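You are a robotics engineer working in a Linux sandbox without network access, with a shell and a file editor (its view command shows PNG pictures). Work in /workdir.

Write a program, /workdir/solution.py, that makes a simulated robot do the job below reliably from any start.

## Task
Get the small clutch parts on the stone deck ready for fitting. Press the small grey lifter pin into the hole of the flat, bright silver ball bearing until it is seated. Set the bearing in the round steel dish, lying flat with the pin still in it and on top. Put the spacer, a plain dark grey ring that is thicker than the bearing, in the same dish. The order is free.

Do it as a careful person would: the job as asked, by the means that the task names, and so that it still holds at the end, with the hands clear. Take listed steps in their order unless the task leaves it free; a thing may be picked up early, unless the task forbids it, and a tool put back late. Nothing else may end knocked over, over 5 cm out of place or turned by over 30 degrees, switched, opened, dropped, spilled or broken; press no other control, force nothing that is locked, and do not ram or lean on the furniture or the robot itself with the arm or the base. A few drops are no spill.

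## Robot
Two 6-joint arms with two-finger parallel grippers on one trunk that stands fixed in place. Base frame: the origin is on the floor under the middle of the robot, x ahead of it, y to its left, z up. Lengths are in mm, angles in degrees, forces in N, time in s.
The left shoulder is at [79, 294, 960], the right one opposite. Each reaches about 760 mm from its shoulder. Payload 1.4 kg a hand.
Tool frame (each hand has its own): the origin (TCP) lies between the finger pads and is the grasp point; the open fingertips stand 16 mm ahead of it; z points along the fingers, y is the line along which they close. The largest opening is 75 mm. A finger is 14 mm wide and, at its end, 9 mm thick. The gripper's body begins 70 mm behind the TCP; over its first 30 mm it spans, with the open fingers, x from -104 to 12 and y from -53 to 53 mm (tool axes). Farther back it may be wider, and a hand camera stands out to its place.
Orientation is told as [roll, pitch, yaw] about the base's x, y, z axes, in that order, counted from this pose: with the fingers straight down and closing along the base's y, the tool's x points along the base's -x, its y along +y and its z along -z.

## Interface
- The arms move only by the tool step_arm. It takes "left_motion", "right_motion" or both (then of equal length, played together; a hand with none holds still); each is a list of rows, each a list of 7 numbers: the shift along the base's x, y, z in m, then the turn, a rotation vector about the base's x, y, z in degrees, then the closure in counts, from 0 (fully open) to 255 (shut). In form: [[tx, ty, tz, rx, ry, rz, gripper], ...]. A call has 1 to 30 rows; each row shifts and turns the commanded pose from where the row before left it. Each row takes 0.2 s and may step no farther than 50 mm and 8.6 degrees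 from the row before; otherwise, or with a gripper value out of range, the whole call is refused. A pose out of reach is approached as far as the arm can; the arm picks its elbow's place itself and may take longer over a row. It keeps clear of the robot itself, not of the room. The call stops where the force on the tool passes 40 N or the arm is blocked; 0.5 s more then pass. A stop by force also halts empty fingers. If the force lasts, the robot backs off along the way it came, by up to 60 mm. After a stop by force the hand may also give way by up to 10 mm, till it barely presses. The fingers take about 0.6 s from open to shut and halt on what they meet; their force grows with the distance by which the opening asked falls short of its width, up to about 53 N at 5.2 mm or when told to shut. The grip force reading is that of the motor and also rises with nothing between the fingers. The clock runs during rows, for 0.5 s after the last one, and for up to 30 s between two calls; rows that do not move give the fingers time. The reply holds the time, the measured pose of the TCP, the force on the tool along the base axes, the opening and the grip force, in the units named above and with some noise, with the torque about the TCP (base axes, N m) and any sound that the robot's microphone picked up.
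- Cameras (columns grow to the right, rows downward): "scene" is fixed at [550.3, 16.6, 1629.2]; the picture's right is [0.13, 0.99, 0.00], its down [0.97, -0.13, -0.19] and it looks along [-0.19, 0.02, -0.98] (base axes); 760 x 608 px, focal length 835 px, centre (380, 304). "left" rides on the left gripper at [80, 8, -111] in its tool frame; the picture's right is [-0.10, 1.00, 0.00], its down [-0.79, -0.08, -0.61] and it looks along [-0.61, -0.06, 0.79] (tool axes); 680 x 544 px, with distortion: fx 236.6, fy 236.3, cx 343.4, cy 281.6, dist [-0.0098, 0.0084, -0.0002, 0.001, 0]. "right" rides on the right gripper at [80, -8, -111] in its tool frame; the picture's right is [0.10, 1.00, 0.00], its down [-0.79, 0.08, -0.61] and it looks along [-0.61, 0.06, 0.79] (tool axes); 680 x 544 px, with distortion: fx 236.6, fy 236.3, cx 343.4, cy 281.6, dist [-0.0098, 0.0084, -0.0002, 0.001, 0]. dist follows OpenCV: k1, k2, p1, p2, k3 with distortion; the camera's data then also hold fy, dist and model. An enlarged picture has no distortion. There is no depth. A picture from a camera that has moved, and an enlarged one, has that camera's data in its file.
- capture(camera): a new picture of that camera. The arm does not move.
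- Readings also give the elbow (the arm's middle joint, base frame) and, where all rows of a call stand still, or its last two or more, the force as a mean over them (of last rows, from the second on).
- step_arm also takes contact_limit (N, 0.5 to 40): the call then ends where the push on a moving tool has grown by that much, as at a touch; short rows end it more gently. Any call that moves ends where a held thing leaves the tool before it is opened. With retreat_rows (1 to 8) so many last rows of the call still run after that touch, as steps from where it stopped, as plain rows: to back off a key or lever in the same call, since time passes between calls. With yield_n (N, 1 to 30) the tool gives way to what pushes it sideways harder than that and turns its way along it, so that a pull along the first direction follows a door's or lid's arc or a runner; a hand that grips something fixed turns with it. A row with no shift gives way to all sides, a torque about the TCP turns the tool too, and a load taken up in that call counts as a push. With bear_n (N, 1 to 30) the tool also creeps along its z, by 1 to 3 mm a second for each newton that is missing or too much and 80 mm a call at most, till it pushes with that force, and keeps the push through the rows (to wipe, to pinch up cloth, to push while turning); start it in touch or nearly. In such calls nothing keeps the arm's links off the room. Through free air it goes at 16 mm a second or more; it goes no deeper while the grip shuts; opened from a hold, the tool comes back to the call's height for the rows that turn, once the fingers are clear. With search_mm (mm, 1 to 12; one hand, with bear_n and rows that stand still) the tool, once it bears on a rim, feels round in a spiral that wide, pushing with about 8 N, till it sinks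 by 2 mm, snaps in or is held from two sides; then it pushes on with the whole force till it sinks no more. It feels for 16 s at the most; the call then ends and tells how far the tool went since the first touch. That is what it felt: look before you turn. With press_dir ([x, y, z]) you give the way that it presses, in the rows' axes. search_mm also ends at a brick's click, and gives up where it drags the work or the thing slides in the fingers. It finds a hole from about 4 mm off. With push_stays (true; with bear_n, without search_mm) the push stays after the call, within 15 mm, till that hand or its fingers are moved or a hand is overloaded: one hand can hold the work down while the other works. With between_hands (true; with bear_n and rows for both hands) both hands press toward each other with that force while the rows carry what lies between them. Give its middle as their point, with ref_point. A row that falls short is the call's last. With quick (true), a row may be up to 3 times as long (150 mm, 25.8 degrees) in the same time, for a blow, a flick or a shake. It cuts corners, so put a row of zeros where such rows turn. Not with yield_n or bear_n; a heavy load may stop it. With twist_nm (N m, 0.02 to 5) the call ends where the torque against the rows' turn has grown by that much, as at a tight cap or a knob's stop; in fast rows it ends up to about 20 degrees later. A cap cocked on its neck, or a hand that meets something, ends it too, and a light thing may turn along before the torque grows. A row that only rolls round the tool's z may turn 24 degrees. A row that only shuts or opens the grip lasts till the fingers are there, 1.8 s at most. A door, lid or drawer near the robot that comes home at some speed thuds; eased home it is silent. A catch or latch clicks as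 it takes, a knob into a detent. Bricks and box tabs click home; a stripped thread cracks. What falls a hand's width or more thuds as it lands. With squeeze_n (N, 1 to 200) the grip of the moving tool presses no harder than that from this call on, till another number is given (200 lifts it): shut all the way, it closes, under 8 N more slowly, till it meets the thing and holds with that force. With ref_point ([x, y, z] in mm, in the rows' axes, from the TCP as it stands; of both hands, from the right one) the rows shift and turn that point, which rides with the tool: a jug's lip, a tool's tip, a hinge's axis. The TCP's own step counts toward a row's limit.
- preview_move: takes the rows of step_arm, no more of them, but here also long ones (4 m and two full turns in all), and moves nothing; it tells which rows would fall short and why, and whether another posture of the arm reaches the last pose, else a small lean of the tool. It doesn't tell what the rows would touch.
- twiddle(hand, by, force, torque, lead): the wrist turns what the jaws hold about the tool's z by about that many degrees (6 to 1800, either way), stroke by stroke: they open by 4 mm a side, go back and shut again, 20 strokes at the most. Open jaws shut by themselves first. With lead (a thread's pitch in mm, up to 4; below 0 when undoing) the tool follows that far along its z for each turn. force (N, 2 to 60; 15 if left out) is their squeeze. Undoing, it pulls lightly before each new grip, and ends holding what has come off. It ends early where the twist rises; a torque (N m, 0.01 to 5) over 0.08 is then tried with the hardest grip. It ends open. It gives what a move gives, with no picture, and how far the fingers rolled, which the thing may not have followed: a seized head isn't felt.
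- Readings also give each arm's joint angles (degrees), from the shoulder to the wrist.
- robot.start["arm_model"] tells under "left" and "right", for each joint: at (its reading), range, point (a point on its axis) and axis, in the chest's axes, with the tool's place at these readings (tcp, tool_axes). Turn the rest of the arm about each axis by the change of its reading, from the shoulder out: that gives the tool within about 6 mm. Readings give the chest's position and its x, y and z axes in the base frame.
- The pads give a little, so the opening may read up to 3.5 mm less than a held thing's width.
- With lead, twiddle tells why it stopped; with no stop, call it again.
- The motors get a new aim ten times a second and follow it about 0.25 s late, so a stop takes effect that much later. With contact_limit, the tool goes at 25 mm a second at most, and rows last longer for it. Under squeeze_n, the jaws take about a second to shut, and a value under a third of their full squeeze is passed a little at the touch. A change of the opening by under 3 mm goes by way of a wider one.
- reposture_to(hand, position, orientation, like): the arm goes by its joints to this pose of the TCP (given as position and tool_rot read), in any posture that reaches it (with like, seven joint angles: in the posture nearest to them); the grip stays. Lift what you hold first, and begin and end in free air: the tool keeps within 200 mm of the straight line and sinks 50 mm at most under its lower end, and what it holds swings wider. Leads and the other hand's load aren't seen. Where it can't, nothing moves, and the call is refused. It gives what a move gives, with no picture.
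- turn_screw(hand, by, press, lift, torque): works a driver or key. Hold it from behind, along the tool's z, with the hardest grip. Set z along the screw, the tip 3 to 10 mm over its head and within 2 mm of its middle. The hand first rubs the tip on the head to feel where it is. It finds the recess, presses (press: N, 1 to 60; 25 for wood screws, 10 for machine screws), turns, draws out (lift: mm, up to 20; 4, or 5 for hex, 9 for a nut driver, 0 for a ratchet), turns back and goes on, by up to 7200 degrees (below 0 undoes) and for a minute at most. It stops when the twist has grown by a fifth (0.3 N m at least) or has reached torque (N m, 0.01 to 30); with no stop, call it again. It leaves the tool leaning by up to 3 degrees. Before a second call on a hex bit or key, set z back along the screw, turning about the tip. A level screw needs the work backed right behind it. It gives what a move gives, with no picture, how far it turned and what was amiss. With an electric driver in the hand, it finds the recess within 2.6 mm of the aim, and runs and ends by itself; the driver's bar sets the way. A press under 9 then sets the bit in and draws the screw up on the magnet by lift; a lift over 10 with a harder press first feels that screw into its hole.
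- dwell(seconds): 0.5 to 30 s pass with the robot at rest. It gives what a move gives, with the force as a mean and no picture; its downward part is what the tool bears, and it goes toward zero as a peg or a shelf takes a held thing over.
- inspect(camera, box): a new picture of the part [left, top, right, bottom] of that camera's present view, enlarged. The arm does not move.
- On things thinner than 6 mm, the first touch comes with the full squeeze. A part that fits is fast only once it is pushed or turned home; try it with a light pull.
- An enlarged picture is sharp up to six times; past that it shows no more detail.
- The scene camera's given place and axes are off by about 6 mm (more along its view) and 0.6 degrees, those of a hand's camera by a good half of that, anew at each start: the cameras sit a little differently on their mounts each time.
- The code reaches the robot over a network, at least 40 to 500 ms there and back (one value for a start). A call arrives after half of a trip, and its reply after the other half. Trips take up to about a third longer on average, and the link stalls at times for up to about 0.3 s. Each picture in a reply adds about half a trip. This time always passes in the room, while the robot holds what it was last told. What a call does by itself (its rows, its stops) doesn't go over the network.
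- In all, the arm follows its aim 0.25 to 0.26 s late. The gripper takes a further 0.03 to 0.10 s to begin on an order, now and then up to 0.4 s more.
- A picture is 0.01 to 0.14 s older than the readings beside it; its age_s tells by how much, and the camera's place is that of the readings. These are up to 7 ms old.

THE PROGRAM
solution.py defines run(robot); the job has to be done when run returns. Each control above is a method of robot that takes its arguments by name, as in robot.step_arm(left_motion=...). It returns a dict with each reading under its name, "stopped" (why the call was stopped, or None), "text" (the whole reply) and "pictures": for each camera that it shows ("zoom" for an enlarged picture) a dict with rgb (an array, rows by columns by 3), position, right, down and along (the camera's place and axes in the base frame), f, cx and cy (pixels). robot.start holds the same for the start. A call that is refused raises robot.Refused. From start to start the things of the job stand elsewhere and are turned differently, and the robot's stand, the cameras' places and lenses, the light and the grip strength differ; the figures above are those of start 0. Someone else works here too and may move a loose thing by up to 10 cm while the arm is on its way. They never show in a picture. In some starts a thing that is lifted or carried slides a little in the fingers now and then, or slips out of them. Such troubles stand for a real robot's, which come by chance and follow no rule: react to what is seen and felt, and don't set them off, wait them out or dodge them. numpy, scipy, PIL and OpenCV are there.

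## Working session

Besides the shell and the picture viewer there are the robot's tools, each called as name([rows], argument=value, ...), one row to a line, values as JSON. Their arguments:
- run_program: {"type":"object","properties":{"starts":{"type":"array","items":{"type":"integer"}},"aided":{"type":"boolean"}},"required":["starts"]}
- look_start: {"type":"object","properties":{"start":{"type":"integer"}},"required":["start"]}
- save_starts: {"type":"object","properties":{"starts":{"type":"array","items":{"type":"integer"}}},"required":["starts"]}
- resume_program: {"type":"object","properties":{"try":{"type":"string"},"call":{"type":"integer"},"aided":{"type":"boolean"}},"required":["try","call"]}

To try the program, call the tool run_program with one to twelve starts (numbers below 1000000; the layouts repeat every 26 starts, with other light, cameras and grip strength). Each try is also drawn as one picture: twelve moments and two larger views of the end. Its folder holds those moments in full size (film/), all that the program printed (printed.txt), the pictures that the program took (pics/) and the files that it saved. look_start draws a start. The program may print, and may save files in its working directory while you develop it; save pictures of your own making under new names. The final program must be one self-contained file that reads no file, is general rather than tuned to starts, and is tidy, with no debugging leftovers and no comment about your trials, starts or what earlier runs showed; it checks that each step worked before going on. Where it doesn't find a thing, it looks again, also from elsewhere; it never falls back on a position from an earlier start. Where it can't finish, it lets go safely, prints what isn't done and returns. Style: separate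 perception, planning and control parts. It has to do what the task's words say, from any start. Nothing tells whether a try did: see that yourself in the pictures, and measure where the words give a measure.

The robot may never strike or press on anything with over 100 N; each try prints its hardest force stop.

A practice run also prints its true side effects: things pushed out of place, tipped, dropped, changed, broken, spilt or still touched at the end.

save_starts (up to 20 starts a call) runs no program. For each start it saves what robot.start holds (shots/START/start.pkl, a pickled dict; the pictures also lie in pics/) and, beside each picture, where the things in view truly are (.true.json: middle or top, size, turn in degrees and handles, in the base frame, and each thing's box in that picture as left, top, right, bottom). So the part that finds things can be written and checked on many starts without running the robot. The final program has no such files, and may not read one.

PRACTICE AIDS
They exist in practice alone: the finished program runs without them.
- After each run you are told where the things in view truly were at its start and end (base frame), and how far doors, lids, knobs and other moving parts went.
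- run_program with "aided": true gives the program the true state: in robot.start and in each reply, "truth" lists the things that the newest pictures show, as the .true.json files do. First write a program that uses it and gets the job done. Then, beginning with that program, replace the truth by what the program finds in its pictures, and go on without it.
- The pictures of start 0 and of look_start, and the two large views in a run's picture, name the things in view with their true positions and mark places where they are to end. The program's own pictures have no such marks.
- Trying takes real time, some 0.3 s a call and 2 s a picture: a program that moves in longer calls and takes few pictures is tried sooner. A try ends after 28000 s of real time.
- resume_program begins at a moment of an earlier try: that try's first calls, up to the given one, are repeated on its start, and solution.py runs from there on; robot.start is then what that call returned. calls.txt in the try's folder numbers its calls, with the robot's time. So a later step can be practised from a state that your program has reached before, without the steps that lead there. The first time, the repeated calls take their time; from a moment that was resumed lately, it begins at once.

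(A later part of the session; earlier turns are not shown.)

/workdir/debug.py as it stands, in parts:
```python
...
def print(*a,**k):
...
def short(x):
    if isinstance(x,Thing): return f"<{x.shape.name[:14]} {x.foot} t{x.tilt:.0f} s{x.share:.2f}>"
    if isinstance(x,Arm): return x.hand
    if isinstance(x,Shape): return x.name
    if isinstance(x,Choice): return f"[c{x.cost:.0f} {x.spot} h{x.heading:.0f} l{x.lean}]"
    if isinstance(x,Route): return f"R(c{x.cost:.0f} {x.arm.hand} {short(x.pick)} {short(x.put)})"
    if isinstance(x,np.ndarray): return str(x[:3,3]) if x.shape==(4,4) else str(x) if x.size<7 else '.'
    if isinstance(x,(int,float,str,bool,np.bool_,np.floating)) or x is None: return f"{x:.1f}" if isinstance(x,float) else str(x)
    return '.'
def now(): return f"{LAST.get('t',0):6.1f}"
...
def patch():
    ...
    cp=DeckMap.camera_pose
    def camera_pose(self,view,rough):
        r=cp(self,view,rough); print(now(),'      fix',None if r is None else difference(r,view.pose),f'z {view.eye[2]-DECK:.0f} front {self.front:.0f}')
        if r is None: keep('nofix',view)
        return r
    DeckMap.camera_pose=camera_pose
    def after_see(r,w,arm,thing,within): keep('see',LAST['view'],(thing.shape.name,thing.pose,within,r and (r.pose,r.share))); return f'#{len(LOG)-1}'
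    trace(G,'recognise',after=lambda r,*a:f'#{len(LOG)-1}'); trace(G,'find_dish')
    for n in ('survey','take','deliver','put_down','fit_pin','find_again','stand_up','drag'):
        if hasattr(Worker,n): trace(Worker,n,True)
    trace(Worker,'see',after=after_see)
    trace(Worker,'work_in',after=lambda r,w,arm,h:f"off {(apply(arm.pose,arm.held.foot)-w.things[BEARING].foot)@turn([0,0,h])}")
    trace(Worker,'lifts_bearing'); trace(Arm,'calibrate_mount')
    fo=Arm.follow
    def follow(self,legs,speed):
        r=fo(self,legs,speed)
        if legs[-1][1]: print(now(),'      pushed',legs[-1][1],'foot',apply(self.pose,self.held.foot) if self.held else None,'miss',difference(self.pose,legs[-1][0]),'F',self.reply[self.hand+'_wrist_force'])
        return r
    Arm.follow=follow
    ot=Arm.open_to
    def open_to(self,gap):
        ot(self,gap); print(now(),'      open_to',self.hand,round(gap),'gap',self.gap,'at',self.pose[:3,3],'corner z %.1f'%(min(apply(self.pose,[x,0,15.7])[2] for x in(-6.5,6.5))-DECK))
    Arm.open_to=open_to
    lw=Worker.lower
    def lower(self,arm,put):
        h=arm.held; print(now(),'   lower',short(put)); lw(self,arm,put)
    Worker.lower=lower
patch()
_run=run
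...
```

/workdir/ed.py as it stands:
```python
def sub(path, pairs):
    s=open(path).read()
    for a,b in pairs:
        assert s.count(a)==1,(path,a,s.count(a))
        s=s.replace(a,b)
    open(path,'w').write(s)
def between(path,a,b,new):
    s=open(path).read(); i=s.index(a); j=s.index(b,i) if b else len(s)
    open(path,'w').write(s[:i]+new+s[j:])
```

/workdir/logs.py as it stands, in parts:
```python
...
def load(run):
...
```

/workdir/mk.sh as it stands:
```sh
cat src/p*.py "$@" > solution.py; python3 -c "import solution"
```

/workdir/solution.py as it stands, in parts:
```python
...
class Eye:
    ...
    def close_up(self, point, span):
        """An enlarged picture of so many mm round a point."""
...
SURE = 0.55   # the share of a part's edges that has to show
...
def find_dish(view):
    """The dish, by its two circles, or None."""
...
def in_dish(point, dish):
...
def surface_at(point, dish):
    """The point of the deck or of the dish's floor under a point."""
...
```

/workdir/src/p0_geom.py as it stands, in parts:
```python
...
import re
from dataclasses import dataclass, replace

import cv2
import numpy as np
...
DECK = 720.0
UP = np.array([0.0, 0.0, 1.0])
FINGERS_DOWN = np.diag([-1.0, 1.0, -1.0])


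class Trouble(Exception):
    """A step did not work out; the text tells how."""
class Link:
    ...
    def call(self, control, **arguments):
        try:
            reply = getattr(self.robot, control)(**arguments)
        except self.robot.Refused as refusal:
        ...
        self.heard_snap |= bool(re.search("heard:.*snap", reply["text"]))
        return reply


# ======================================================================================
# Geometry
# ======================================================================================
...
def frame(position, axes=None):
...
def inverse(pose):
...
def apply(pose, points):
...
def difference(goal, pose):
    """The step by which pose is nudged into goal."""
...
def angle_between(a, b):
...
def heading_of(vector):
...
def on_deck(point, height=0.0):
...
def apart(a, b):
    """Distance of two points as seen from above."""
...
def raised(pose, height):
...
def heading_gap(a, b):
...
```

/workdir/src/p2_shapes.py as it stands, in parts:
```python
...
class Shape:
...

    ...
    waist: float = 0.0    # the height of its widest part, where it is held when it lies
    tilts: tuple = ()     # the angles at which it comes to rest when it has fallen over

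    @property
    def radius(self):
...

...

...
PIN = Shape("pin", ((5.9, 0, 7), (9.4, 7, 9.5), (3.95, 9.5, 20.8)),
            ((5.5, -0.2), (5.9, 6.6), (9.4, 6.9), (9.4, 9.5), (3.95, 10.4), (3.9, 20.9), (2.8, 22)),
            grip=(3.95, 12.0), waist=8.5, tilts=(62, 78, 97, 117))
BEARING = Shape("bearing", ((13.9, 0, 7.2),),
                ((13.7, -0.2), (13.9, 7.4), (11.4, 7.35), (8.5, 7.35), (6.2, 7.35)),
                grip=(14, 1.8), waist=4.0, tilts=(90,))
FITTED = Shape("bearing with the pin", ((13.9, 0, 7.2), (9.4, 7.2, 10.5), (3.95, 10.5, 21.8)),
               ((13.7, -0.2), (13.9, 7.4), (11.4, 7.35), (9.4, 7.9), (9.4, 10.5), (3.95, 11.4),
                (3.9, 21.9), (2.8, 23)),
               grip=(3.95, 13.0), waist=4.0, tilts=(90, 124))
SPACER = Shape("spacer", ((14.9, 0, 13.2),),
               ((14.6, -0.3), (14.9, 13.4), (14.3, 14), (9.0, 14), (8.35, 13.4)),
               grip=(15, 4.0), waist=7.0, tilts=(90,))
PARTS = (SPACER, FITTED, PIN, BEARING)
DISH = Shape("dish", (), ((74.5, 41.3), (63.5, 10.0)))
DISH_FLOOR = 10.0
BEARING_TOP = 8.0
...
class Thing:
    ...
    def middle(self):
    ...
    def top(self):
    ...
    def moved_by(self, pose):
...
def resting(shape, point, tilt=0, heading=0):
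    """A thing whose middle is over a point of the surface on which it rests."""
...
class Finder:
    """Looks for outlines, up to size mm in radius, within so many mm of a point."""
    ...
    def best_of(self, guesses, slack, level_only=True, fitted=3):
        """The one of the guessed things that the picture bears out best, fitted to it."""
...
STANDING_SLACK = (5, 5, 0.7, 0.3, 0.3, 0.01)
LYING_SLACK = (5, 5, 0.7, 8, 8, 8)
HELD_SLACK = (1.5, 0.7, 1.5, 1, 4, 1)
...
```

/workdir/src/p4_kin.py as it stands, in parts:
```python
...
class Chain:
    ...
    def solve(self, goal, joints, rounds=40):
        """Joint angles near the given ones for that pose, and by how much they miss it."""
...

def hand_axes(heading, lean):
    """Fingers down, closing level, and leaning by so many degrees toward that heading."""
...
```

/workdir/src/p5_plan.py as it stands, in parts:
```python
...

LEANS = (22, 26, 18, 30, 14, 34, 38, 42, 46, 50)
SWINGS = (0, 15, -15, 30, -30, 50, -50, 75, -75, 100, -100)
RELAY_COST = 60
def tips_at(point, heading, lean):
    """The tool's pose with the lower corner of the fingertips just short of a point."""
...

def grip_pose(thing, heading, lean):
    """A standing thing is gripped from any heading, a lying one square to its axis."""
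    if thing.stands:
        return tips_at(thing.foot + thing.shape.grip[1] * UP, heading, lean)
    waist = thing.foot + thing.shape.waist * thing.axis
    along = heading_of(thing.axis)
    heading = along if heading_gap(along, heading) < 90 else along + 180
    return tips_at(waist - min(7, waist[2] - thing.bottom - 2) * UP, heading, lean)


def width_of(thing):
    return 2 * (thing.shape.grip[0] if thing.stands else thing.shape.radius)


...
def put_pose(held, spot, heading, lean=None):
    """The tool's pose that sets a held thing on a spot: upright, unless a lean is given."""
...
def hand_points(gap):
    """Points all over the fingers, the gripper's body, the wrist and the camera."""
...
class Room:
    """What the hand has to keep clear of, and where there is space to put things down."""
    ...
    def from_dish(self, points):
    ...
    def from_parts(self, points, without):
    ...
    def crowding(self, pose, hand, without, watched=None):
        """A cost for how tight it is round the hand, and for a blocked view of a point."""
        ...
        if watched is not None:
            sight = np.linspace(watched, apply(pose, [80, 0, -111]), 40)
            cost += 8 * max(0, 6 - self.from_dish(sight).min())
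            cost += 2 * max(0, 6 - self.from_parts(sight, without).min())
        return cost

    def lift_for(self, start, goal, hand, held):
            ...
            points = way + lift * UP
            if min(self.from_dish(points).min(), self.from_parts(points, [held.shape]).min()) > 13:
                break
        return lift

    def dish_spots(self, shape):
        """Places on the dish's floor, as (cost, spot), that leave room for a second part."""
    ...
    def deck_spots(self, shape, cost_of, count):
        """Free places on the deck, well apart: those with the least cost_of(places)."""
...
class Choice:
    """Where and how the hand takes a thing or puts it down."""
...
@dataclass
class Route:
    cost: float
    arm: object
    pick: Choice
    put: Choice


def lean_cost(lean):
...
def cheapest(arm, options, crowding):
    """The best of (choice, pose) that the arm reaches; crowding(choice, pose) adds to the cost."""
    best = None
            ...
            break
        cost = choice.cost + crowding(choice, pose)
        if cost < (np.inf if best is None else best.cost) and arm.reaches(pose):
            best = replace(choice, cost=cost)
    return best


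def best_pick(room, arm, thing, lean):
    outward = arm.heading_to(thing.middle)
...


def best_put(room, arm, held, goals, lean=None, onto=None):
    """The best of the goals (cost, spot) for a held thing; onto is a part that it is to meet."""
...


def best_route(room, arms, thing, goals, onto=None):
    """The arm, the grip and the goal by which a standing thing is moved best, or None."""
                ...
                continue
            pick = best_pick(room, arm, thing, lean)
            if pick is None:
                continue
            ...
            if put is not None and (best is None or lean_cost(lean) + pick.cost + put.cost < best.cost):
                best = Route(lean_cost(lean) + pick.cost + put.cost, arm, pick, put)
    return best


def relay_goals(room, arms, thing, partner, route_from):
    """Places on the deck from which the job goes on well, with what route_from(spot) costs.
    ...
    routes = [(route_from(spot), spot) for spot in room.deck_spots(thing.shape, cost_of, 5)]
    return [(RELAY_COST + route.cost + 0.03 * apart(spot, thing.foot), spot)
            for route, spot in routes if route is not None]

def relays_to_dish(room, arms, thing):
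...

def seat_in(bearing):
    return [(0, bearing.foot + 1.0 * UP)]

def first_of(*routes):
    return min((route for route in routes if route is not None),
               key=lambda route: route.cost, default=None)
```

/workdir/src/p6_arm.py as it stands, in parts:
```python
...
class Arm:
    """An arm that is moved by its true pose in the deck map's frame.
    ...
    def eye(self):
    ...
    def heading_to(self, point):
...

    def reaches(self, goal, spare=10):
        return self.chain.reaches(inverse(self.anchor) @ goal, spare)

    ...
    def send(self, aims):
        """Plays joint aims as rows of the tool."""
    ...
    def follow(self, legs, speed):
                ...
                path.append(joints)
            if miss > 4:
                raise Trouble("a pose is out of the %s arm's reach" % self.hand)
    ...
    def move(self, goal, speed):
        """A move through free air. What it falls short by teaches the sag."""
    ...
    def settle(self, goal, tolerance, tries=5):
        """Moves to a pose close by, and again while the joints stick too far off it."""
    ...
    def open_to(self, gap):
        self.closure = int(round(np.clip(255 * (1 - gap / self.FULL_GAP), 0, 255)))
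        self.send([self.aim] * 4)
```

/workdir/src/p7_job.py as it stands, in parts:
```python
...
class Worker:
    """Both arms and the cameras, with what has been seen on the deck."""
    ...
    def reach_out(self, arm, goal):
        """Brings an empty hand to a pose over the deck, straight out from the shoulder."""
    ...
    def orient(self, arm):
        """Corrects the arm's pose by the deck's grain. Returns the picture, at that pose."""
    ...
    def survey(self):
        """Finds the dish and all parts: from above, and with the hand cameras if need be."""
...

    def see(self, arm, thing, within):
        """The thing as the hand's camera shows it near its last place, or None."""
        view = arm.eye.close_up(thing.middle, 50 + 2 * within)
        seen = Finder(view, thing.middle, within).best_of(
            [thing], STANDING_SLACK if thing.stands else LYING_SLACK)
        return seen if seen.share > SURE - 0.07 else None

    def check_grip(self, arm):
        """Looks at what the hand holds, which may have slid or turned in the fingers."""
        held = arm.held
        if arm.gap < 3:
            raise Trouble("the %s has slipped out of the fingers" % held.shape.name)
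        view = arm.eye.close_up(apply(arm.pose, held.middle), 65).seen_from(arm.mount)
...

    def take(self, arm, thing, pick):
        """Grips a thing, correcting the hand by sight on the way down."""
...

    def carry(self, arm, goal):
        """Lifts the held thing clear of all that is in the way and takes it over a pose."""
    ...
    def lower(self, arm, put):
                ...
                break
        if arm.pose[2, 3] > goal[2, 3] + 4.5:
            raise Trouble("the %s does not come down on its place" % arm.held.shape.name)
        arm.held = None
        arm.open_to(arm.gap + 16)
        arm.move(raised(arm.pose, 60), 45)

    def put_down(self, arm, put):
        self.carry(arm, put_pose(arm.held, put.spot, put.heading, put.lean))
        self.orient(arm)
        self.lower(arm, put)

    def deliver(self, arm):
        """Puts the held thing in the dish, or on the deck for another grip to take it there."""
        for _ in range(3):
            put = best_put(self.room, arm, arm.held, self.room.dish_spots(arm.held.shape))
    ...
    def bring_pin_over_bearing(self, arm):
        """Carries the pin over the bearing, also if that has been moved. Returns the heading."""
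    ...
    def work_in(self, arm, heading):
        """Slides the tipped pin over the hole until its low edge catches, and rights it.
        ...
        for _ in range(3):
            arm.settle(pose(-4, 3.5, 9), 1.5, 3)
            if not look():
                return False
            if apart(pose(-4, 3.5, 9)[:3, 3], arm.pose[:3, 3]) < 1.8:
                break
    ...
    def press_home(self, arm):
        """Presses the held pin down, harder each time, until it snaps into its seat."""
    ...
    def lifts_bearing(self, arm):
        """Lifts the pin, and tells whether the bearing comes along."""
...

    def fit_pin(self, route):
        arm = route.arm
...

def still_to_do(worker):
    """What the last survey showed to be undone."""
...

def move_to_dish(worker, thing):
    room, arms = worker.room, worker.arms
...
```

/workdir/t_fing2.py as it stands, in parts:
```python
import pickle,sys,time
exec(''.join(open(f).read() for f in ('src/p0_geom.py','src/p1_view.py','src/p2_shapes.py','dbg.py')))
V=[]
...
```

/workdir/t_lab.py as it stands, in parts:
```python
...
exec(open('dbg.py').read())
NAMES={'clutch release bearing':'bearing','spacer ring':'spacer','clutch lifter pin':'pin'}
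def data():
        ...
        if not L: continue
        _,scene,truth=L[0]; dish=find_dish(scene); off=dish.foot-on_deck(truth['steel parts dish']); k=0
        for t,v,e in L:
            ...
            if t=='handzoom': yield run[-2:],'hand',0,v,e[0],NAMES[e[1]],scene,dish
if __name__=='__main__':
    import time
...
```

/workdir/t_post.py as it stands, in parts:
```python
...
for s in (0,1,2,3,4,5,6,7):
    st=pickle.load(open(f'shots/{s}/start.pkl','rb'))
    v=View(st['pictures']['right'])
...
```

```bash
cd /workdir; python3 - <<'E'
from ed import *
sub('src/p2_shapes.py',[("DISH_FLOOR = 10.0","DISH_FLOOR = 14.0    # the height at which parts rest in the dish"),
("    tilts: tuple = ()     # the angles at which it comes to rest when it has fallen over\n",
 "    tilts: tuple = ()     # the angles at which it comes to rest when it has fallen over\n    steady: float = 45.0  # the tilt from which it safely falls back on its foot\n"),
("tilts=(62, 78, 97, 117))","tilts=(62, 78, 97, 117), steady=22)"),
("LYING_SLACK = (5, 5, 0.7,","LYING_SLACK = (5, 5, 1.2,")])
between('src/p4_kin.py','    def reaches','def hand_axes','''    def strain(self, goal):
        """A cost for how near to its limits the arm is at a pose; infinite beyond them."""
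        if np.linalg.norm(apply(goal, self.wrist) - self.points[1]) > self.stretch + 45:
            return np.inf
        outward = heading_of(goal[:3, 3] - self.foot)
        roll = (heading_of(np.cross(goal[:3, 1], UP)) - outward + 180) % 360 - 180
        side = self.axes[0, 2]
        joints, miss = self.solve(goal, np.array([side * outward, 40, 90, 20, 90, -side * roll]), 15)
        if miss > 1 or np.any((joints < self.low + 7) | (joints > self.high - 7)):
            return np.inf
        return 1.5 * max(0, 55 - joints[2]) + 10 * max(0, 35 - joints[2])


''')
sub('src/p4_kin.py',[("FINGERS_DOWN\n\n","FINGERS_DOWN\n")])
sub('src/p6_arm.py',[("""    def reaches(self, goal, spare=10):
        return self.chain.reaches(inverse(self.anchor) @ goal, spare)""","""    def strain(self, goal):
        return self.chain.strain(inverse(self.anchor) @ goal)"""),("if miss > 4:","if miss > 18:")])
Q='src/p5_plan.py'
sub(Q,[("LEANS = (22, 26, 18, 30, 14, 34, 38, 42, 46, 50)","LEANS = (22, 26, 18, 30, 14, 34, 38, 42, 46, 50, 53, 56)\nRIGHTING_LEANS = (-32, -24, -14, -4, 8, 20, 32, 42, 50)"),
("""        cost = choice.cost + crowding(choice, pose)
        if cost < (np.inf if best is None else best.cost) and arm.reaches(pose):
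            best = replace(choice, cost=cost)
""","""        cost, limit = choice.cost + crowding(choice, pose), np.inf if best is None else best.cost
        if cost < limit:
            cost += arm.strain(pose)
        if cost < limit:
            best = replace(choice, cost=cost)
"""),
("""    """+'"""'+"""The best of (choice, pose) that the arm reaches; crowding(choice, pose) adds to the cost.""","""    """+'"""'+"""The best of (choice, pose), with the arm's strain and crowding(choice, pose) added."""),
("""            sight = np.linspace(watched, apply(pose, [80, 0, -111]), 40)
            cost += 8 * max(0, 6 - self.from_dish(sight).min())
            cost += 2 * max(0, 6 - self.from_parts(sight, without).min())
        return cost
""","""            cost += min(8 * max(0, 6 - self.sight_gap(pose, watched, without)), 60)
        return cost

    def sight_gap(self, pose, point, without):
        \"\"\"How narrowly the hand camera's line of sight to a point passes other things.\"\"\"
        sight = np.linspace(point, apply(pose, [80, 0, -111]), 40)
        return min(self.from_dish(sight).min(), self.from_parts(sight, without).min() + 3)
"""),
("class Route:\n    cost: float\n    arm: object\n","class Route:\n    cost: float\n    arm: object\n    thing: Thing\n"),
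("Route(lean_cost(lean) + pick.cost + put.cost, arm, pick, put)","Route(lean_cost(lean) + pick.cost + put.cost, arm, thing, pick, put)"),
("""    return [(RELAY_COST + route.cost + 0.03 * apart(spot, thing.foot), spot)
            for route, spot in routes if route is not None]""","""    return [(RELAY_COST + (600 if route is None else route.cost) + 0.03 * apart(spot, thing.foot), spot)
            for route, spot in routes]"""),
])
between(Q,'def grip_pose','def width_of','''def grip_pose(thing, heading, lean):
    """A standing thing is gripped at its grip, higher at a low angle; a lying one at its waist."""
    shape = thing.shape
    if thing.stands:
        return tips_at(thing.foot + (shape.grip[1] + 0.5 * max(0, lean - 50)) * UP, heading, lean)
    askew = np.sin(np.radians(heading - heading_of(thing.axis))) ** 2
    waist = thing.foot + (shape.waist + askew * (shape.height / 2 - shape.waist)) * thing.axis
    return tips_at(waist - min(7, waist[2] - thing.bottom - 2) * UP, heading, lean)


''')
between(Q,'def best_pick','def best_put','''def best_pick(room, arm, thing, lean, headings):
    """The best of the headings (cost, heading) from which to grip a thing at that lean."""
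    options = [(Choice(cost, thing.foot, heading, lean), grip_pose(thing, heading, lean))
               for cost, heading in headings]
    hand = hand_points(width_of(thing) + 17)
    return cheapest(arm, options, lambda _, pose: room.crowding(pose, hand, [thing.shape], thing.middle))


def headings_at(arm, point):
    return [(0.4 * abs(swing), arm.heading_to(point) + swing) for swing in SWINGS]


''')
between(Q,'def best_put','def best_route','''def best_put(room, arm, held, goals, onto=None):
    """The best of the goals (cost, spot) for a held thing; onto is a part that it is to meet."""
    options = [(Choice(cost + swing_cost, spot, heading), put_pose(held, spot, heading))
               for cost, spot in goals for swing_cost, heading in headings_at(arm, spot)]
    hand = hand_points(2 * held.shape.grip[0] + 14)
    return cheapest(arm, options, lambda choice, pose: room.crowding(
        pose, hand, [held.shape, onto], choice.spot + 8 * UP if onto else None))


''')
sub(Q,[("pick = best_pick(room, arm, thing, lean)\n","pick = best_pick(room, arm, thing, lean, headings_at(arm, thing.middle))\n")])
between(Q,'def seat_in',None,'''def first_of(*routes):
    return min((route for route in routes if route is not None),
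               key=lambda route: route.cost, default=None)


def route_to_dish(room, arms, thing):
    """Straight into the dish if that goes well, else to the deck for another grip."""
    route = best_route(room, arms, thing, room.dish_spots(thing.shape))
    if route is not None and route.cost < RELAY_COST:
        return route
    return first_of(route, best_route(room, arms, thing, relays_to_dish(room, arms, thing)))


def seat_in(bearing):
    return [(0, bearing.foot + 1.0 * UP)]


def route_to_join(room, arms):
    """The pin's route into the bearing, or a route that first brings one of them nearer.

    Returns the route, and whether it is the one into the bearing.
    """
    def joining(pin, bearing):
        return best_route(room, arms, pin, seat_in(bearing), onto=BEARING)

    def relay(thing, partner, route_from):
        return best_route(room, arms, thing, relay_goals(room, arms, thing, partner, route_from))

    pin, bearing = room.things[PIN], room.things[BEARING]
    route = direct = joining(pin, bearing)
    if route is None or route.cost > RELAY_COST:
        route = first_of(route, relay(bearing, pin, lambda spot: joining(pin, resting(BEARING, spot))))
    if route is None or route.cost > 3 * RELAY_COST:
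        route = first_of(route, relay(pin, bearing, lambda spot: joining(resting(PIN, spot), bearing)))
    return route, route is direct


def releases_near(room, arm, thing):
    """The ways in which an arm can let a thing go on free deck close to its shoulder."""
    def cost_of(spots):
        far = np.linalg.norm(spots - on_deck(arm.chain.foot), axis=1) - 440
        return (np.maximum(far, 0) + 2 * np.maximum(room.front + 45 - spots[:, 0], 0)
                + 0.2 * np.linalg.norm(spots - on_deck(thing.middle), axis=1))

    hand, releases = hand_points(2 * thing.shape.radius + 16), []
    for spot in room.deck_spots(thing.shape, cost_of, 3):
        for swing_cost, heading in headings_at(arm, spot):
            for lean in RIGHTING_LEANS:
                pose = tips_at(spot + 2 * UP, heading, lean)
                cost = 0.3 * (swing_cost + room.crowding(pose, hand, [thing.shape]) + arm.strain(pose))
                if np.isfinite(cost):
                    releases.append(Choice(cost, spot, heading, lean))
    return releases


def best_release(arm, held, releases):
    """The release after which a thing stands, or else lies with its top toward the arm."""
    def weighed(put):
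        axis = hand_axes(put.heading, put.lean) @ held.axis
        tilt = angle_between(axis, UP)
        if held.shape in (BEARING, SPACER):
            tilt = min(tilt, 180 - tilt)
        if tilt > held.shape.steady:
            tilt = 150 + 0.3 * tilt + 0.5 * heading_gap(heading_of(-axis), arm.heading_to(put.spot))
        return replace(put, cost=put.cost + tilt)

    return min(map(weighed, releases), key=lambda put: put.cost, default=None)


def route_to_right(room, arms, thing):
    """How a fallen thing is stood up by leaning the hand, or is laid ready for that."""
    routes = []
    for arm in arms:
        picks = [best_pick(room, arm, thing, lean, [(cost, heading_of(thing.axis) + half + askew)])
                 for lean in RIGHTING_LEANS for half in (0, 180)
                 for cost, askew in ((0, 0), (25, 14), (25, -14), (50, 90), (90, 45), (90, -45))]
        picks = [pick for pick in picks if pick is not None]
        releases = releases_near(room, arm, thing) if picks else []
        for pick in picks if releases else []:
            held = thing.moved_by(inverse(grip_pose(thing, pick.heading, pick.lean)))
            put = best_release(arm, held, releases)
            routes.append(Route(0.6 * pick.cost + put.cost, arm, thing, pick, put))
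    return first_of(*routes)
''')
P='src/p7_job.py'
between(P,'    def see(self','    def check_grip','''    def see(self, arm, thing, within):
        """The thing as the hand's camera shows it near its last place, or None."""
        finder = Finder(arm.eye.close_up(thing.middle, 50 + 2 * within), thing.middle, within)
        if thing.stands:
            seen = finder.best_of([thing], STANDING_SLACK)
        else:
            place = surface_at(thing.middle, self.things[DISH])
            seen = finder.best_of([thing] + [resting(thing.shape, place, tilt, heading_of(thing.axis) + a)
                                             for tilt in thing.shape.tilts for a in (-12, 0, 12)], LYING_SLACK)
        return seen if seen.share > SURE - 0.07 else None

''')
between(P,'    def take(self','    def carry','''    def take(self, route):
        """Grips a thing, correcting the hand by sight on the way down where the view is free."""
        def look(thing, within):
            seen = self.see(arm, thing, within)
            if seen is None and self.room.sight_gap(arm.pose, thing.middle, [thing.shape]) > 5:
                self.letdowns.append(thing)
                raise Trouble("the %s is not where it was" % thing.shape.name)
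            return seen or thing

        def grip(thing):
            return grip_pose(thing, route.pick.heading, route.pick.lean)

        arm, thing = route.arm, route.thing
        width = width_of(thing)
        arm.open_to(width + 17)
        self.reach_out(arm, raised(grip(thing), 55))
        self.orient(arm)
        thing = look(thing, 10)
        arm.settle(raised(grip(thing), 18), 2.0)
        self.orient(arm)
        thing = look(thing, 5)
        for _ in range(4):
            arm.settle(grip(thing), 1.3)
            thing = look(thing, 5)
            if arm.miss(grip(thing)) < 1.8:
                break
        held = thing.moved_by(inverse(arm.pose))
        arm.shut()
        if not (0.7 * width - 2 < arm.gap < width + 2 if thing.stands else arm.gap > 4):
            raise Trouble("the fingers did not close on the %s as they should" % thing.shape.name)
        arm.held = held.moved_by(frame([0, -held.middle[1], 0]))
        del self.things[thing.shape]
        self.check_grip(arm)

''')
sub('src/p6_arm.py',[("""        self.send([self.aim] * 4)
""","""        self.send([self.aim] * 4)

    def shut(self):
        self.closure = 255
        self.send([self.aim] * 8)
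""")])
sub(P,[("goal[2, 3] + 4.5:","goal[2, 3] + 6:"),
("""            arm.settle(pose(-4, 3.5, 9), 1.5, 3)""","""            arm.settle(pose(-4, 6, 9), 1.5, 3)"""),("apart(pose(-4, 3.5, 9)","apart(pose(-4, 6, 9)")])
between(P,'    def fit_pin',"# ======================================================================================\n# The job",'''    def fit_pin(self, arm):
        """Presses the held pin into the bearing, which then hangs on it."""
        for _ in range(8):
            heading = self.bring_pin_over_bearing(arm)
            if self.work_in(arm, heading):
                self.press_home(arm)
            if self.lifts_bearing(arm):
                if not self.link.heard_snap:
                    under = surface_at(apply(arm.pose, arm.held.foot), self.things[DISH])
                    arm.move(raised(put_pose(arm.held, under, heading), 3), 15)
                    self.press_home(arm)
                return
        raise Trouble("the pin does not go into the bearing")

    def set_aside(self, arm):
        """Puts the held thing on the deck close by, upright if the hand can."""
        held = arm.held.moved_by(arm.pose)
        put = None
        if held.stands:
            spots = self.room.deck_spots(held.shape, lambda spots: (
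                np.linalg.norm(spots - on_deck(held.middle), axis=1)
                + np.maximum(np.linalg.norm(spots - on_deck(arm.chain.foot), axis=1) - 530, 0)), 8)
            put = best_put(self.room, arm, arm.held, list(enumerate(spots)))
        put = put or best_release(arm, arm.held, releases_near(self.room, arm, held))
        if put is None:
            raise Trouble("there is no place in reach for the %s" % held.shape.name)
        self.put_down(arm, put)

    def let_go(self):
        """Sets down whatever is still held, and opens the hands."""
        for arm in self.arms:
            try:
                if arm.held is not None and arm.gap > 3:
                    self.set_aside(arm)
            finally:
                arm.held = None
                if arm.closure == 255:
                    arm.open_to(arm.gap + 16)


''')
between(P,'def move_to_dish',None,'''def take_by(worker, route, thing):
    if route is None:
        raise Trouble("the %s is out of reach" % thing.shape.name)
    worker.take(route)


def stand_up(worker, thing):
    route = route_to_right(worker.room, worker.arms, thing)
    take_by(worker, route, thing)
    worker.set_aside(route.arm)


def move_to_dish(worker, thing):
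    route = route_to_dish(worker.room, worker.arms, thing)
    take_by(worker, route, thing)
    if thing.shape is FITTED:
        worker.press_home(route.arm)
    worker.deliver(route.arm)


def join_pin_and_bearing(worker):
    route, direct = route_to_join(worker.room, worker.arms)
    take_by(worker, route, worker.things[PIN])
    if direct:
        worker.fit_pin(route.arm)
        worker.deliver(route.arm)
    else:
        worker.put_down(route.arm, route.put)


def next_step(worker):
    """Does the next thing that the last survey calls for. Tells whether there was one."""
    things = worker.things
    left = [things[shape] for shape in PARTS if shape in things and not is_placed(things[shape], things[DISH])]
    fallen = [thing for thing in left if not thing.stands]
    if fallen:
        stand_up(worker, fallen[0])
    elif left and left[0].shape in (SPACER, FITTED):
        move_to_dish(worker, left[0])
    elif left:
        join_pin_and_bearing(worker)
    return bool(left)


def run(robot):
    worker = Worker(robot)
    troubles = []
    for rounds_left in range(ROUNDS, -1, -1):
        try:
            worker.let_go()
            worker.survey()
            if rounds_left == 0 or not next_step(worker):
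                break
            troubles.clear()
        except Trouble as trouble:
            print("Trouble: %s." % trouble)
            troubles.append(trouble)
            if len(troubles) == TROUBLES_IN_A_ROW:
                break
    worker.withdraw()
    undone = still_to_do(worker)
    print("Not done: %s." % "; ".join(undone) if undone
          else "Done: the bearing with its pin, and the spacer, are in the dish.")
''')
between(P,'def still_to_do','def take_by','''ROUNDS = 20
TROUBLES_IN_A_ROW = 5


def is_placed(thing, dish):
    """Whether a part is as it is to end: the spacer anyhow, the bearing flat with its pin on top."""
    return (thing is not None and in_dish(thing.middle, dish)
            and (thing.shape is SPACER or thing.shape is FITTED and thing.stands))


def still_to_do(worker):
    """What the last survey showed to be undone."""
    things, undone = worker.things, []
    if not is_placed(things.get(SPACER), things.get(DISH)):
        undone.append("the spacer is not seen in the dish")
    if not worker.link.heard_snap:
        undone.append("the pin has not snapped into the bearing")
    if not is_placed(things.get(FITTED), things.get(DISH)):
        undone.append("the bearing is not seen lying flat in the dish with the pin on top")
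    return undone


''')
sub(P,[("""                    arm.open_to(arm.gap + 16)

""","""                    arm.open_to(arm.gap + 16)

    def withdraw(self):
        \"\"\"Ends with empty hands, clear of everything.\"\"\"
        for step in [self.let_go] + [partial(self.park, arm) for arm in self.arms]:
            try:
                step()
            except Trouble as trouble:
                print("Trouble: %s." % trouble)

""")])
sub('src/p0_geom.py',[("from dataclasses import dataclass, replace\n","from dataclasses import dataclass, replace\nfrom functools import partial\n")])
sub('debug.py',[("{x.arm.hand} {short(x.pick)}","{x.arm.hand} {short(x.thing)} {short(x.pick)}"),("'find_again','stand_up','drag'","'find_again','set_aside'"),
("        return r\n    Arm.follow=follow","        elif speed<=25: print(now(),'         miss',difference(self.pose,legs[-1][0])[:3],'sag',(self.sag*10).round().astype(int),'elbow %.0f'%self.joints[2],'F',self.reply[self.hand+'_wrist_force'])\n        return r\n    Arm.follow=follow"),
("    Arm.open_to=open_to\n","    Arm.open_to=open_to\n    sh=Arm.shut\n    def shut(self):\n        p=self.pose; sh(self); print(now(),'      shut',self.hand,'gap',self.gap,'moved',difference(self.pose,p)[:3],'corner z %.1f'%(min(apply(self.pose,[x,0,15.7])[2] for x in(-6.5,6.5))-DECK))\n    Arm.shut=shut\n")])
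E
sh mk.sh; cat > t_plan.py <<'E'
import pickle,json,glob,time,sys
from solution import *
np.set_printoptions(precision=0,suppress=True)
class L: pass
def world(s):
    start=pickle.load(open(f'shots/{s}/start.pkl','rb')); l=L(); l.start=start
    arms=[Arm(l,'left'),Arm(l,'right')]
    T={t['name']:t['centre'] for f in glob.glob(f'shots/{s}/pics/*.true.json') for t in json.load(open(f))['things']}
    from logs import load
    lg=load(glob.glob(f'runs/0[12][90]_start{s+26}')[0]) if glob.glob(f'runs/0[12][90]_start{s+26}') else []
    if not lg: return None
    _,scene,T=lg[0]; dish=find_dish(scene); off=dish.foot-on_deck(T['steel parts dish'])
    for a in arms: a.anchor=frame(off)
    things={DISH:dish}
    for sh,n in ((SPACER,'spacer ring'),(BEARING,'clutch release bearing'),(PIN,'clutch lifter pin')): things[sh]=resting(sh,on_deck(T[n])+off)
    return Room(scene,things,T['clutch lifter pin'][0]-110+off[0]),arms
def sr(r): return 'None' if r is None else f"c{r.cost:.0f} {r.arm.hand[0]} {r.thing.shape.name[:4]} pick(c{r.pick.cost:.0f} l{r.pick.lean} sw{(r.pick.heading-r.arm.heading_to(r.pick.spot)+180)%360-180:.0f}) put(c{r.put.cost:.0f} {r.put.spot[:]} sw{r.put.heading-r.arm.heading_to(r.put.spot):.0f} l{r.put.lean})"
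if __name__=='__main__':
  if sys.argv[1]=='a':
    for s in range(24):
        w=world(s)
        if w is None: continue
        room,arms=w; t=time.time(); a=route_to_dish(room,arms,room.things[SPACER]); b,d=route_to_join(room,arms); print(s,sr(a),'|',sr(b),d,f'{time.time()-t:.0f}s')
  else:
    for s,sh,tilt in ((10,PIN,62),(0,PIN,90),(8,PIN,117),(2,SPACER,90),(3,FITTED,124)):
        room,arms=world(s); at=room.things[BEARING if sh is FITTED else sh].foot
        if sh is FITTED: del room.things[BEARING],room.things[PIN]
        for h in (0,60,110,180,270):
            th=room.things[sh]=resting(sh,at,tilt,h); t=time.time(); r=route_to_right(room,arms,th); print(s,sh.name[:5],tilt,h,sr(r),f'{time.time()-t:.0f}s')
E
export OMP_NUM_THREADS=1 OPENBLAS_NUM_THREADS=1; python3 t_plan.py b > b.txt & python3 t_plan.py a; wait; cat b.txt
```

```text
0 c8 l spac pick(c0 l30 sw0) put(c0 [537. 173. 734.] sw0 lNone) | c0 r pin pick(c0 l22 sw0) put(c0 [ 450. -116.  721.] sw0 lNone) True 2s
1 c79 l spac pick(c19 l46 sw0) put(c0 [586. 185. 734.] sw0 lNone) | c8 r pin pick(c0 l30 sw0) put(c0 [531.  27. 721.] sw0 lNone) True 6s
2 c60 r spac pick(c0 l42 sw0) put(c16 [535. 115. 734.] sw0 lNone) | c2 r pin pick(c2 l22 sw0) put(c0 [ 535. -185.  721.] sw0 lNone) True 3s
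3 c4 l spac pick(c0 l26 sw0) put(c0 [602. 235. 734.] sw0 lNone) | c4 r pin pick(c0 l26 sw0) put(c0 [569. -59. 721.] sw0 lNone) True 1s
4 c353 r spac pick(c253 l56 sw0) put(c0 [587.  33. 734.] sw0 lNone) | c2 r pin pick(c2 l22 sw0) put(c0 [ 525. -140.  721.] sw0 lNone) True 6s
5 c105 r spac pick(c12 l38 sw0) put(c65 [540.  40. 720.] sw0 lNone) | c2 r pin pick(c2 l22 sw0) put(c0 [494. -36. 721.] sw0 lNone) True 7s
6 c76 l spac pick(c0 l50 sw0) put(c0 [589. 234. 734.] sw0 lNone) | c0 r pin pick(c0 l22 sw0) put(c0 [ 462. -102.  721.] sw0 lNone) True 3s
7 c47 l spac pick(c3 l42 sw0) put(c0 [521. 254. 734.] sw0 lNone) | c0 r pin pick(c0 l22 sw0) put(c0 [442.  28. 721.] sw0 lNone) True 4s
8 c121 l spac pick(c77 l42 sw0) put(c0 [581. 100. 734.] sw0 lNone) | c12 r pin pick(c0 l34 sw0) put(c0 [592. -14. 721.] sw0 lNone) True 9s
9 c35 r spac pick(c7 l38 sw0) put(c0 [504. 111. 734.] sw0 lNone) | c6 r pin pick(c0 l22 sw0) put(c6 [ 572. -138.  721.] sw15 lNone) True 1s
10 c12 l spac pick(c0 l34 sw0) put(c0 [603. 126. 734.] sw0 lNone) | c0 r pin pick(c0 l22 sw0) put(c0 [ 503. -184.  721.] sw0 lNone) True 3s
11 c57 r spac pick(c29 l38 sw-30) put(c0 [468. 126. 734.] sw0 lNone) | c41 r pin pick(c23 l34 sw-50) put(c6 [ 435. -148.  721.] sw-15 lNone) True 7s
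12 c135 l spac pick(c107 l38 sw0) put(c0 [516. 230. 734.] sw0 lNone) | c0 r pin pick(c0 l22 sw0) put(c0 [476. -14. 721.] sw0 lNone) True 3s
13 c39 l spac pick(c11 l38 sw0) put(c0 [572. 232. 734.] sw0 lNone) | c21 r pin pick(c0 l34 sw0) put(c9 [555.  53. 721.] sw0 lNone) True 2s
14 c69 r spac pick(c0 l26 sw0) put(c65 [480. -20. 720.] sw0 lNone) | c32 r pin pick(c0 l38 sw0) put(c4 [566.  58. 721.] sw0 lNone) True 5s
15 c0 l spac pick(c0 l22 sw0) put(c0 [479. 291. 734.] sw0 lNone) | c0 r pin pick(c0 l22 sw0) put(c0 [ 430. -168.  721.] sw0 lNone) True 0s
16 c8 r spac pick(c0 l30 sw0) put(c0 [477. 122. 734.] sw0 lNone) | c0 r pin pick(c0 l22 sw0) put(c0 [ 445. -149.  721.] sw0 lNone) True 2s
17 c83 l spac pick(c7 l50 sw0) put(c0 [595. 175. 734.] sw0 lNone) | c0 r pin pick(c0 l22 sw0) put(c0 [483. -28. 721.] sw0 lNone) True 7s
18 c8 l spac pick(c0 l30 sw0) put(c0 [554. 220. 734.] sw0 lNone) | c0 r pin pick(c0 l22 sw0) put(c0 [ 503. -148.  721.] sw0 lNone) True 1s
19 c79 r spac pick(c20 l42 sw-50) put(c15 [524. 126. 734.] sw0 lNone) | c0 r pin pick(c0 l22 sw0) put(c0 [ 391. -141.  721.] sw0 lNone) True 8s
20 c126 r spac pick(c0 l50 sw0) put(c50 [603.  99. 734.] sw0 lNone) | c51 r pin pick(c0 l42 sw0) put(c7 [ 677. -136.  721.] sw0 lNone) True 20s
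22 c8 r spac pick(c0 l30 sw0) put(c-0 [500.  43. 734.] sw0 lNone) | c0 r pin pick(c0 l22 sw0) put(c0 [ 504. -200.  721.] sw0 lNone) True 1s
23 c52 l spac pick(c8 l42 sw15) put(c0 [625.  96. 734.] sw0 lNone) | c6 r pin pick(c6 l22 sw15) put(c0 [541. -46. 721.] sw0 lNone) True 4s
10 pin 62 0 c217 r pin pick(c0 l20 sw-13) put(c217 [ 520. -240.  720.] sw100 l32) 4s
10 pin 62 60 c193 r pin pick(c25 l-14 sw-118) put(c178 [ 520. -240.  720.] sw15 l8) 5s
10 pin 62 110 c31 r pin pick(c30 l-24 sw113) put(c13 [ 520. -240.  720.] sw0 l42) 4s
10 pin 62 180 c12 r pin pick(c0 l50 sw-12) put(c12 [ 520. -320.  720.] sw75 l-14) 4s
10 pin 62 270 c28 r pin pick(c25 l-32 sw-117) put(c13 [ 520. -240.  720.] sw0 l32) 4s
0 pin 90 0 c224 r pin pick(c50 l-32 sw-111) put(c194 [ 480. -170.  720.] sw75 l-14) 8s
0 pin 90 60 c224 l pin pick(c50 l50 sw13) put(c194 [460.  60. 720.] sw75 l20) 7s
0 pin 90 110 c17 l pin pick(c0 l50 sw-28) put(c17 [470. 290. 720.] sw75 l-32) 8s
0 pin 90 180 c17 r pin pick(c0 l50 sw-20) put(c17 [ 470. -240.  720.] sw-75 l-32) 8s
0 pin 90 270 c8 r pin pick(c0 l-32 sw-112) put(c8 [ 480. -170.  720.] sw0 l50) 8s
8 pin 117 0 c229 r pin pick(c25 l50 sw-27) put(c214 [ 540. -270.  720.] sw75 l-14) 5s
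8 pin 117 60 c210 r pin pick(c25 l-14 sw-118) put(c195 [ 540. -230.  720.] sw15 l8) 5s
8 pin 117 110 c191 r pin pick(c25 l50 sw-68) put(c176 [ 540. -230.  720.] sw15 l8) 4s
8 pin 117 180 c172 r pin pick(c0 l50 sw-12) put(c172 [ 540. -230.  720.] sw0 l8) 2s
8 pin 117 270 c191 r pin pick(c25 l50 sw62) put(c176 [ 540. -230.  720.] sw-15 l8) 3s
2 space 90 0 c20 r spac pick(c0 l50 sw-18) put(c20 [ 510. -240.  720.] sw-100 l-32) 2s
2 space 90 60 c43 r spac pick(c25 l50 sw28) put(c28 [ 510. -240.  720.] sw-100 l-32) 3s
2 space 90 110 c224 r spac pick(c50 l42 sw2) put(c194 [ 510. -240.  720.] sw75 l-4) 3s
2 space 90 180 c20 r spac pick(c0 l50 sw-18) put(c20 [ 510. -240.  720.] sw-100 l-32) 2s
2 space 90 270 c224 r spac pick(c50 l42 sw-19) put(c194 [ 510. -240.  720.] sw-75 l-4) 2s
3 beari 124 0 c227 r bear pick(c50 l50 sw64) put(c197 [ 530. -210.  720.] sw-75 l20) 7s
3 beari 124 60 c226 l bear pick(c50 l42 sw6) put(c196 [530. 120. 720.] sw75 l20) 6s
3 beari 124 110 c60 l bear pick(c0 l50 sw-34) put(c60 [530. 120. 720.] sw-100 l-32) 6s
3 beari 124 180 c54 r bear pick(c0 l50 sw-25) put(c54 [ 530. -210.  720.] sw100 l-32) 7s
3 beari 124 270 c46 r bear pick(c7 l-32 sw-116) put(c42 [ 530. -210.  720.] sw0 l50) 7s
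```

```bash
cd /workdir; python3 - <<'E'
from ed import *
sub('src/p5_plan.py',[("""            if min(self.from_dish(points).min(), self.from_parts(points, [held.shape]).min()) > 13:
""","""            gaps = self.from_dish(points), self.from_parts(points, [held.shape]), points[:, 2] - DECK
            if np.min(gaps) > 13:
""")])
E
sh mk.sh debug.py
```

```text
(no output)
```

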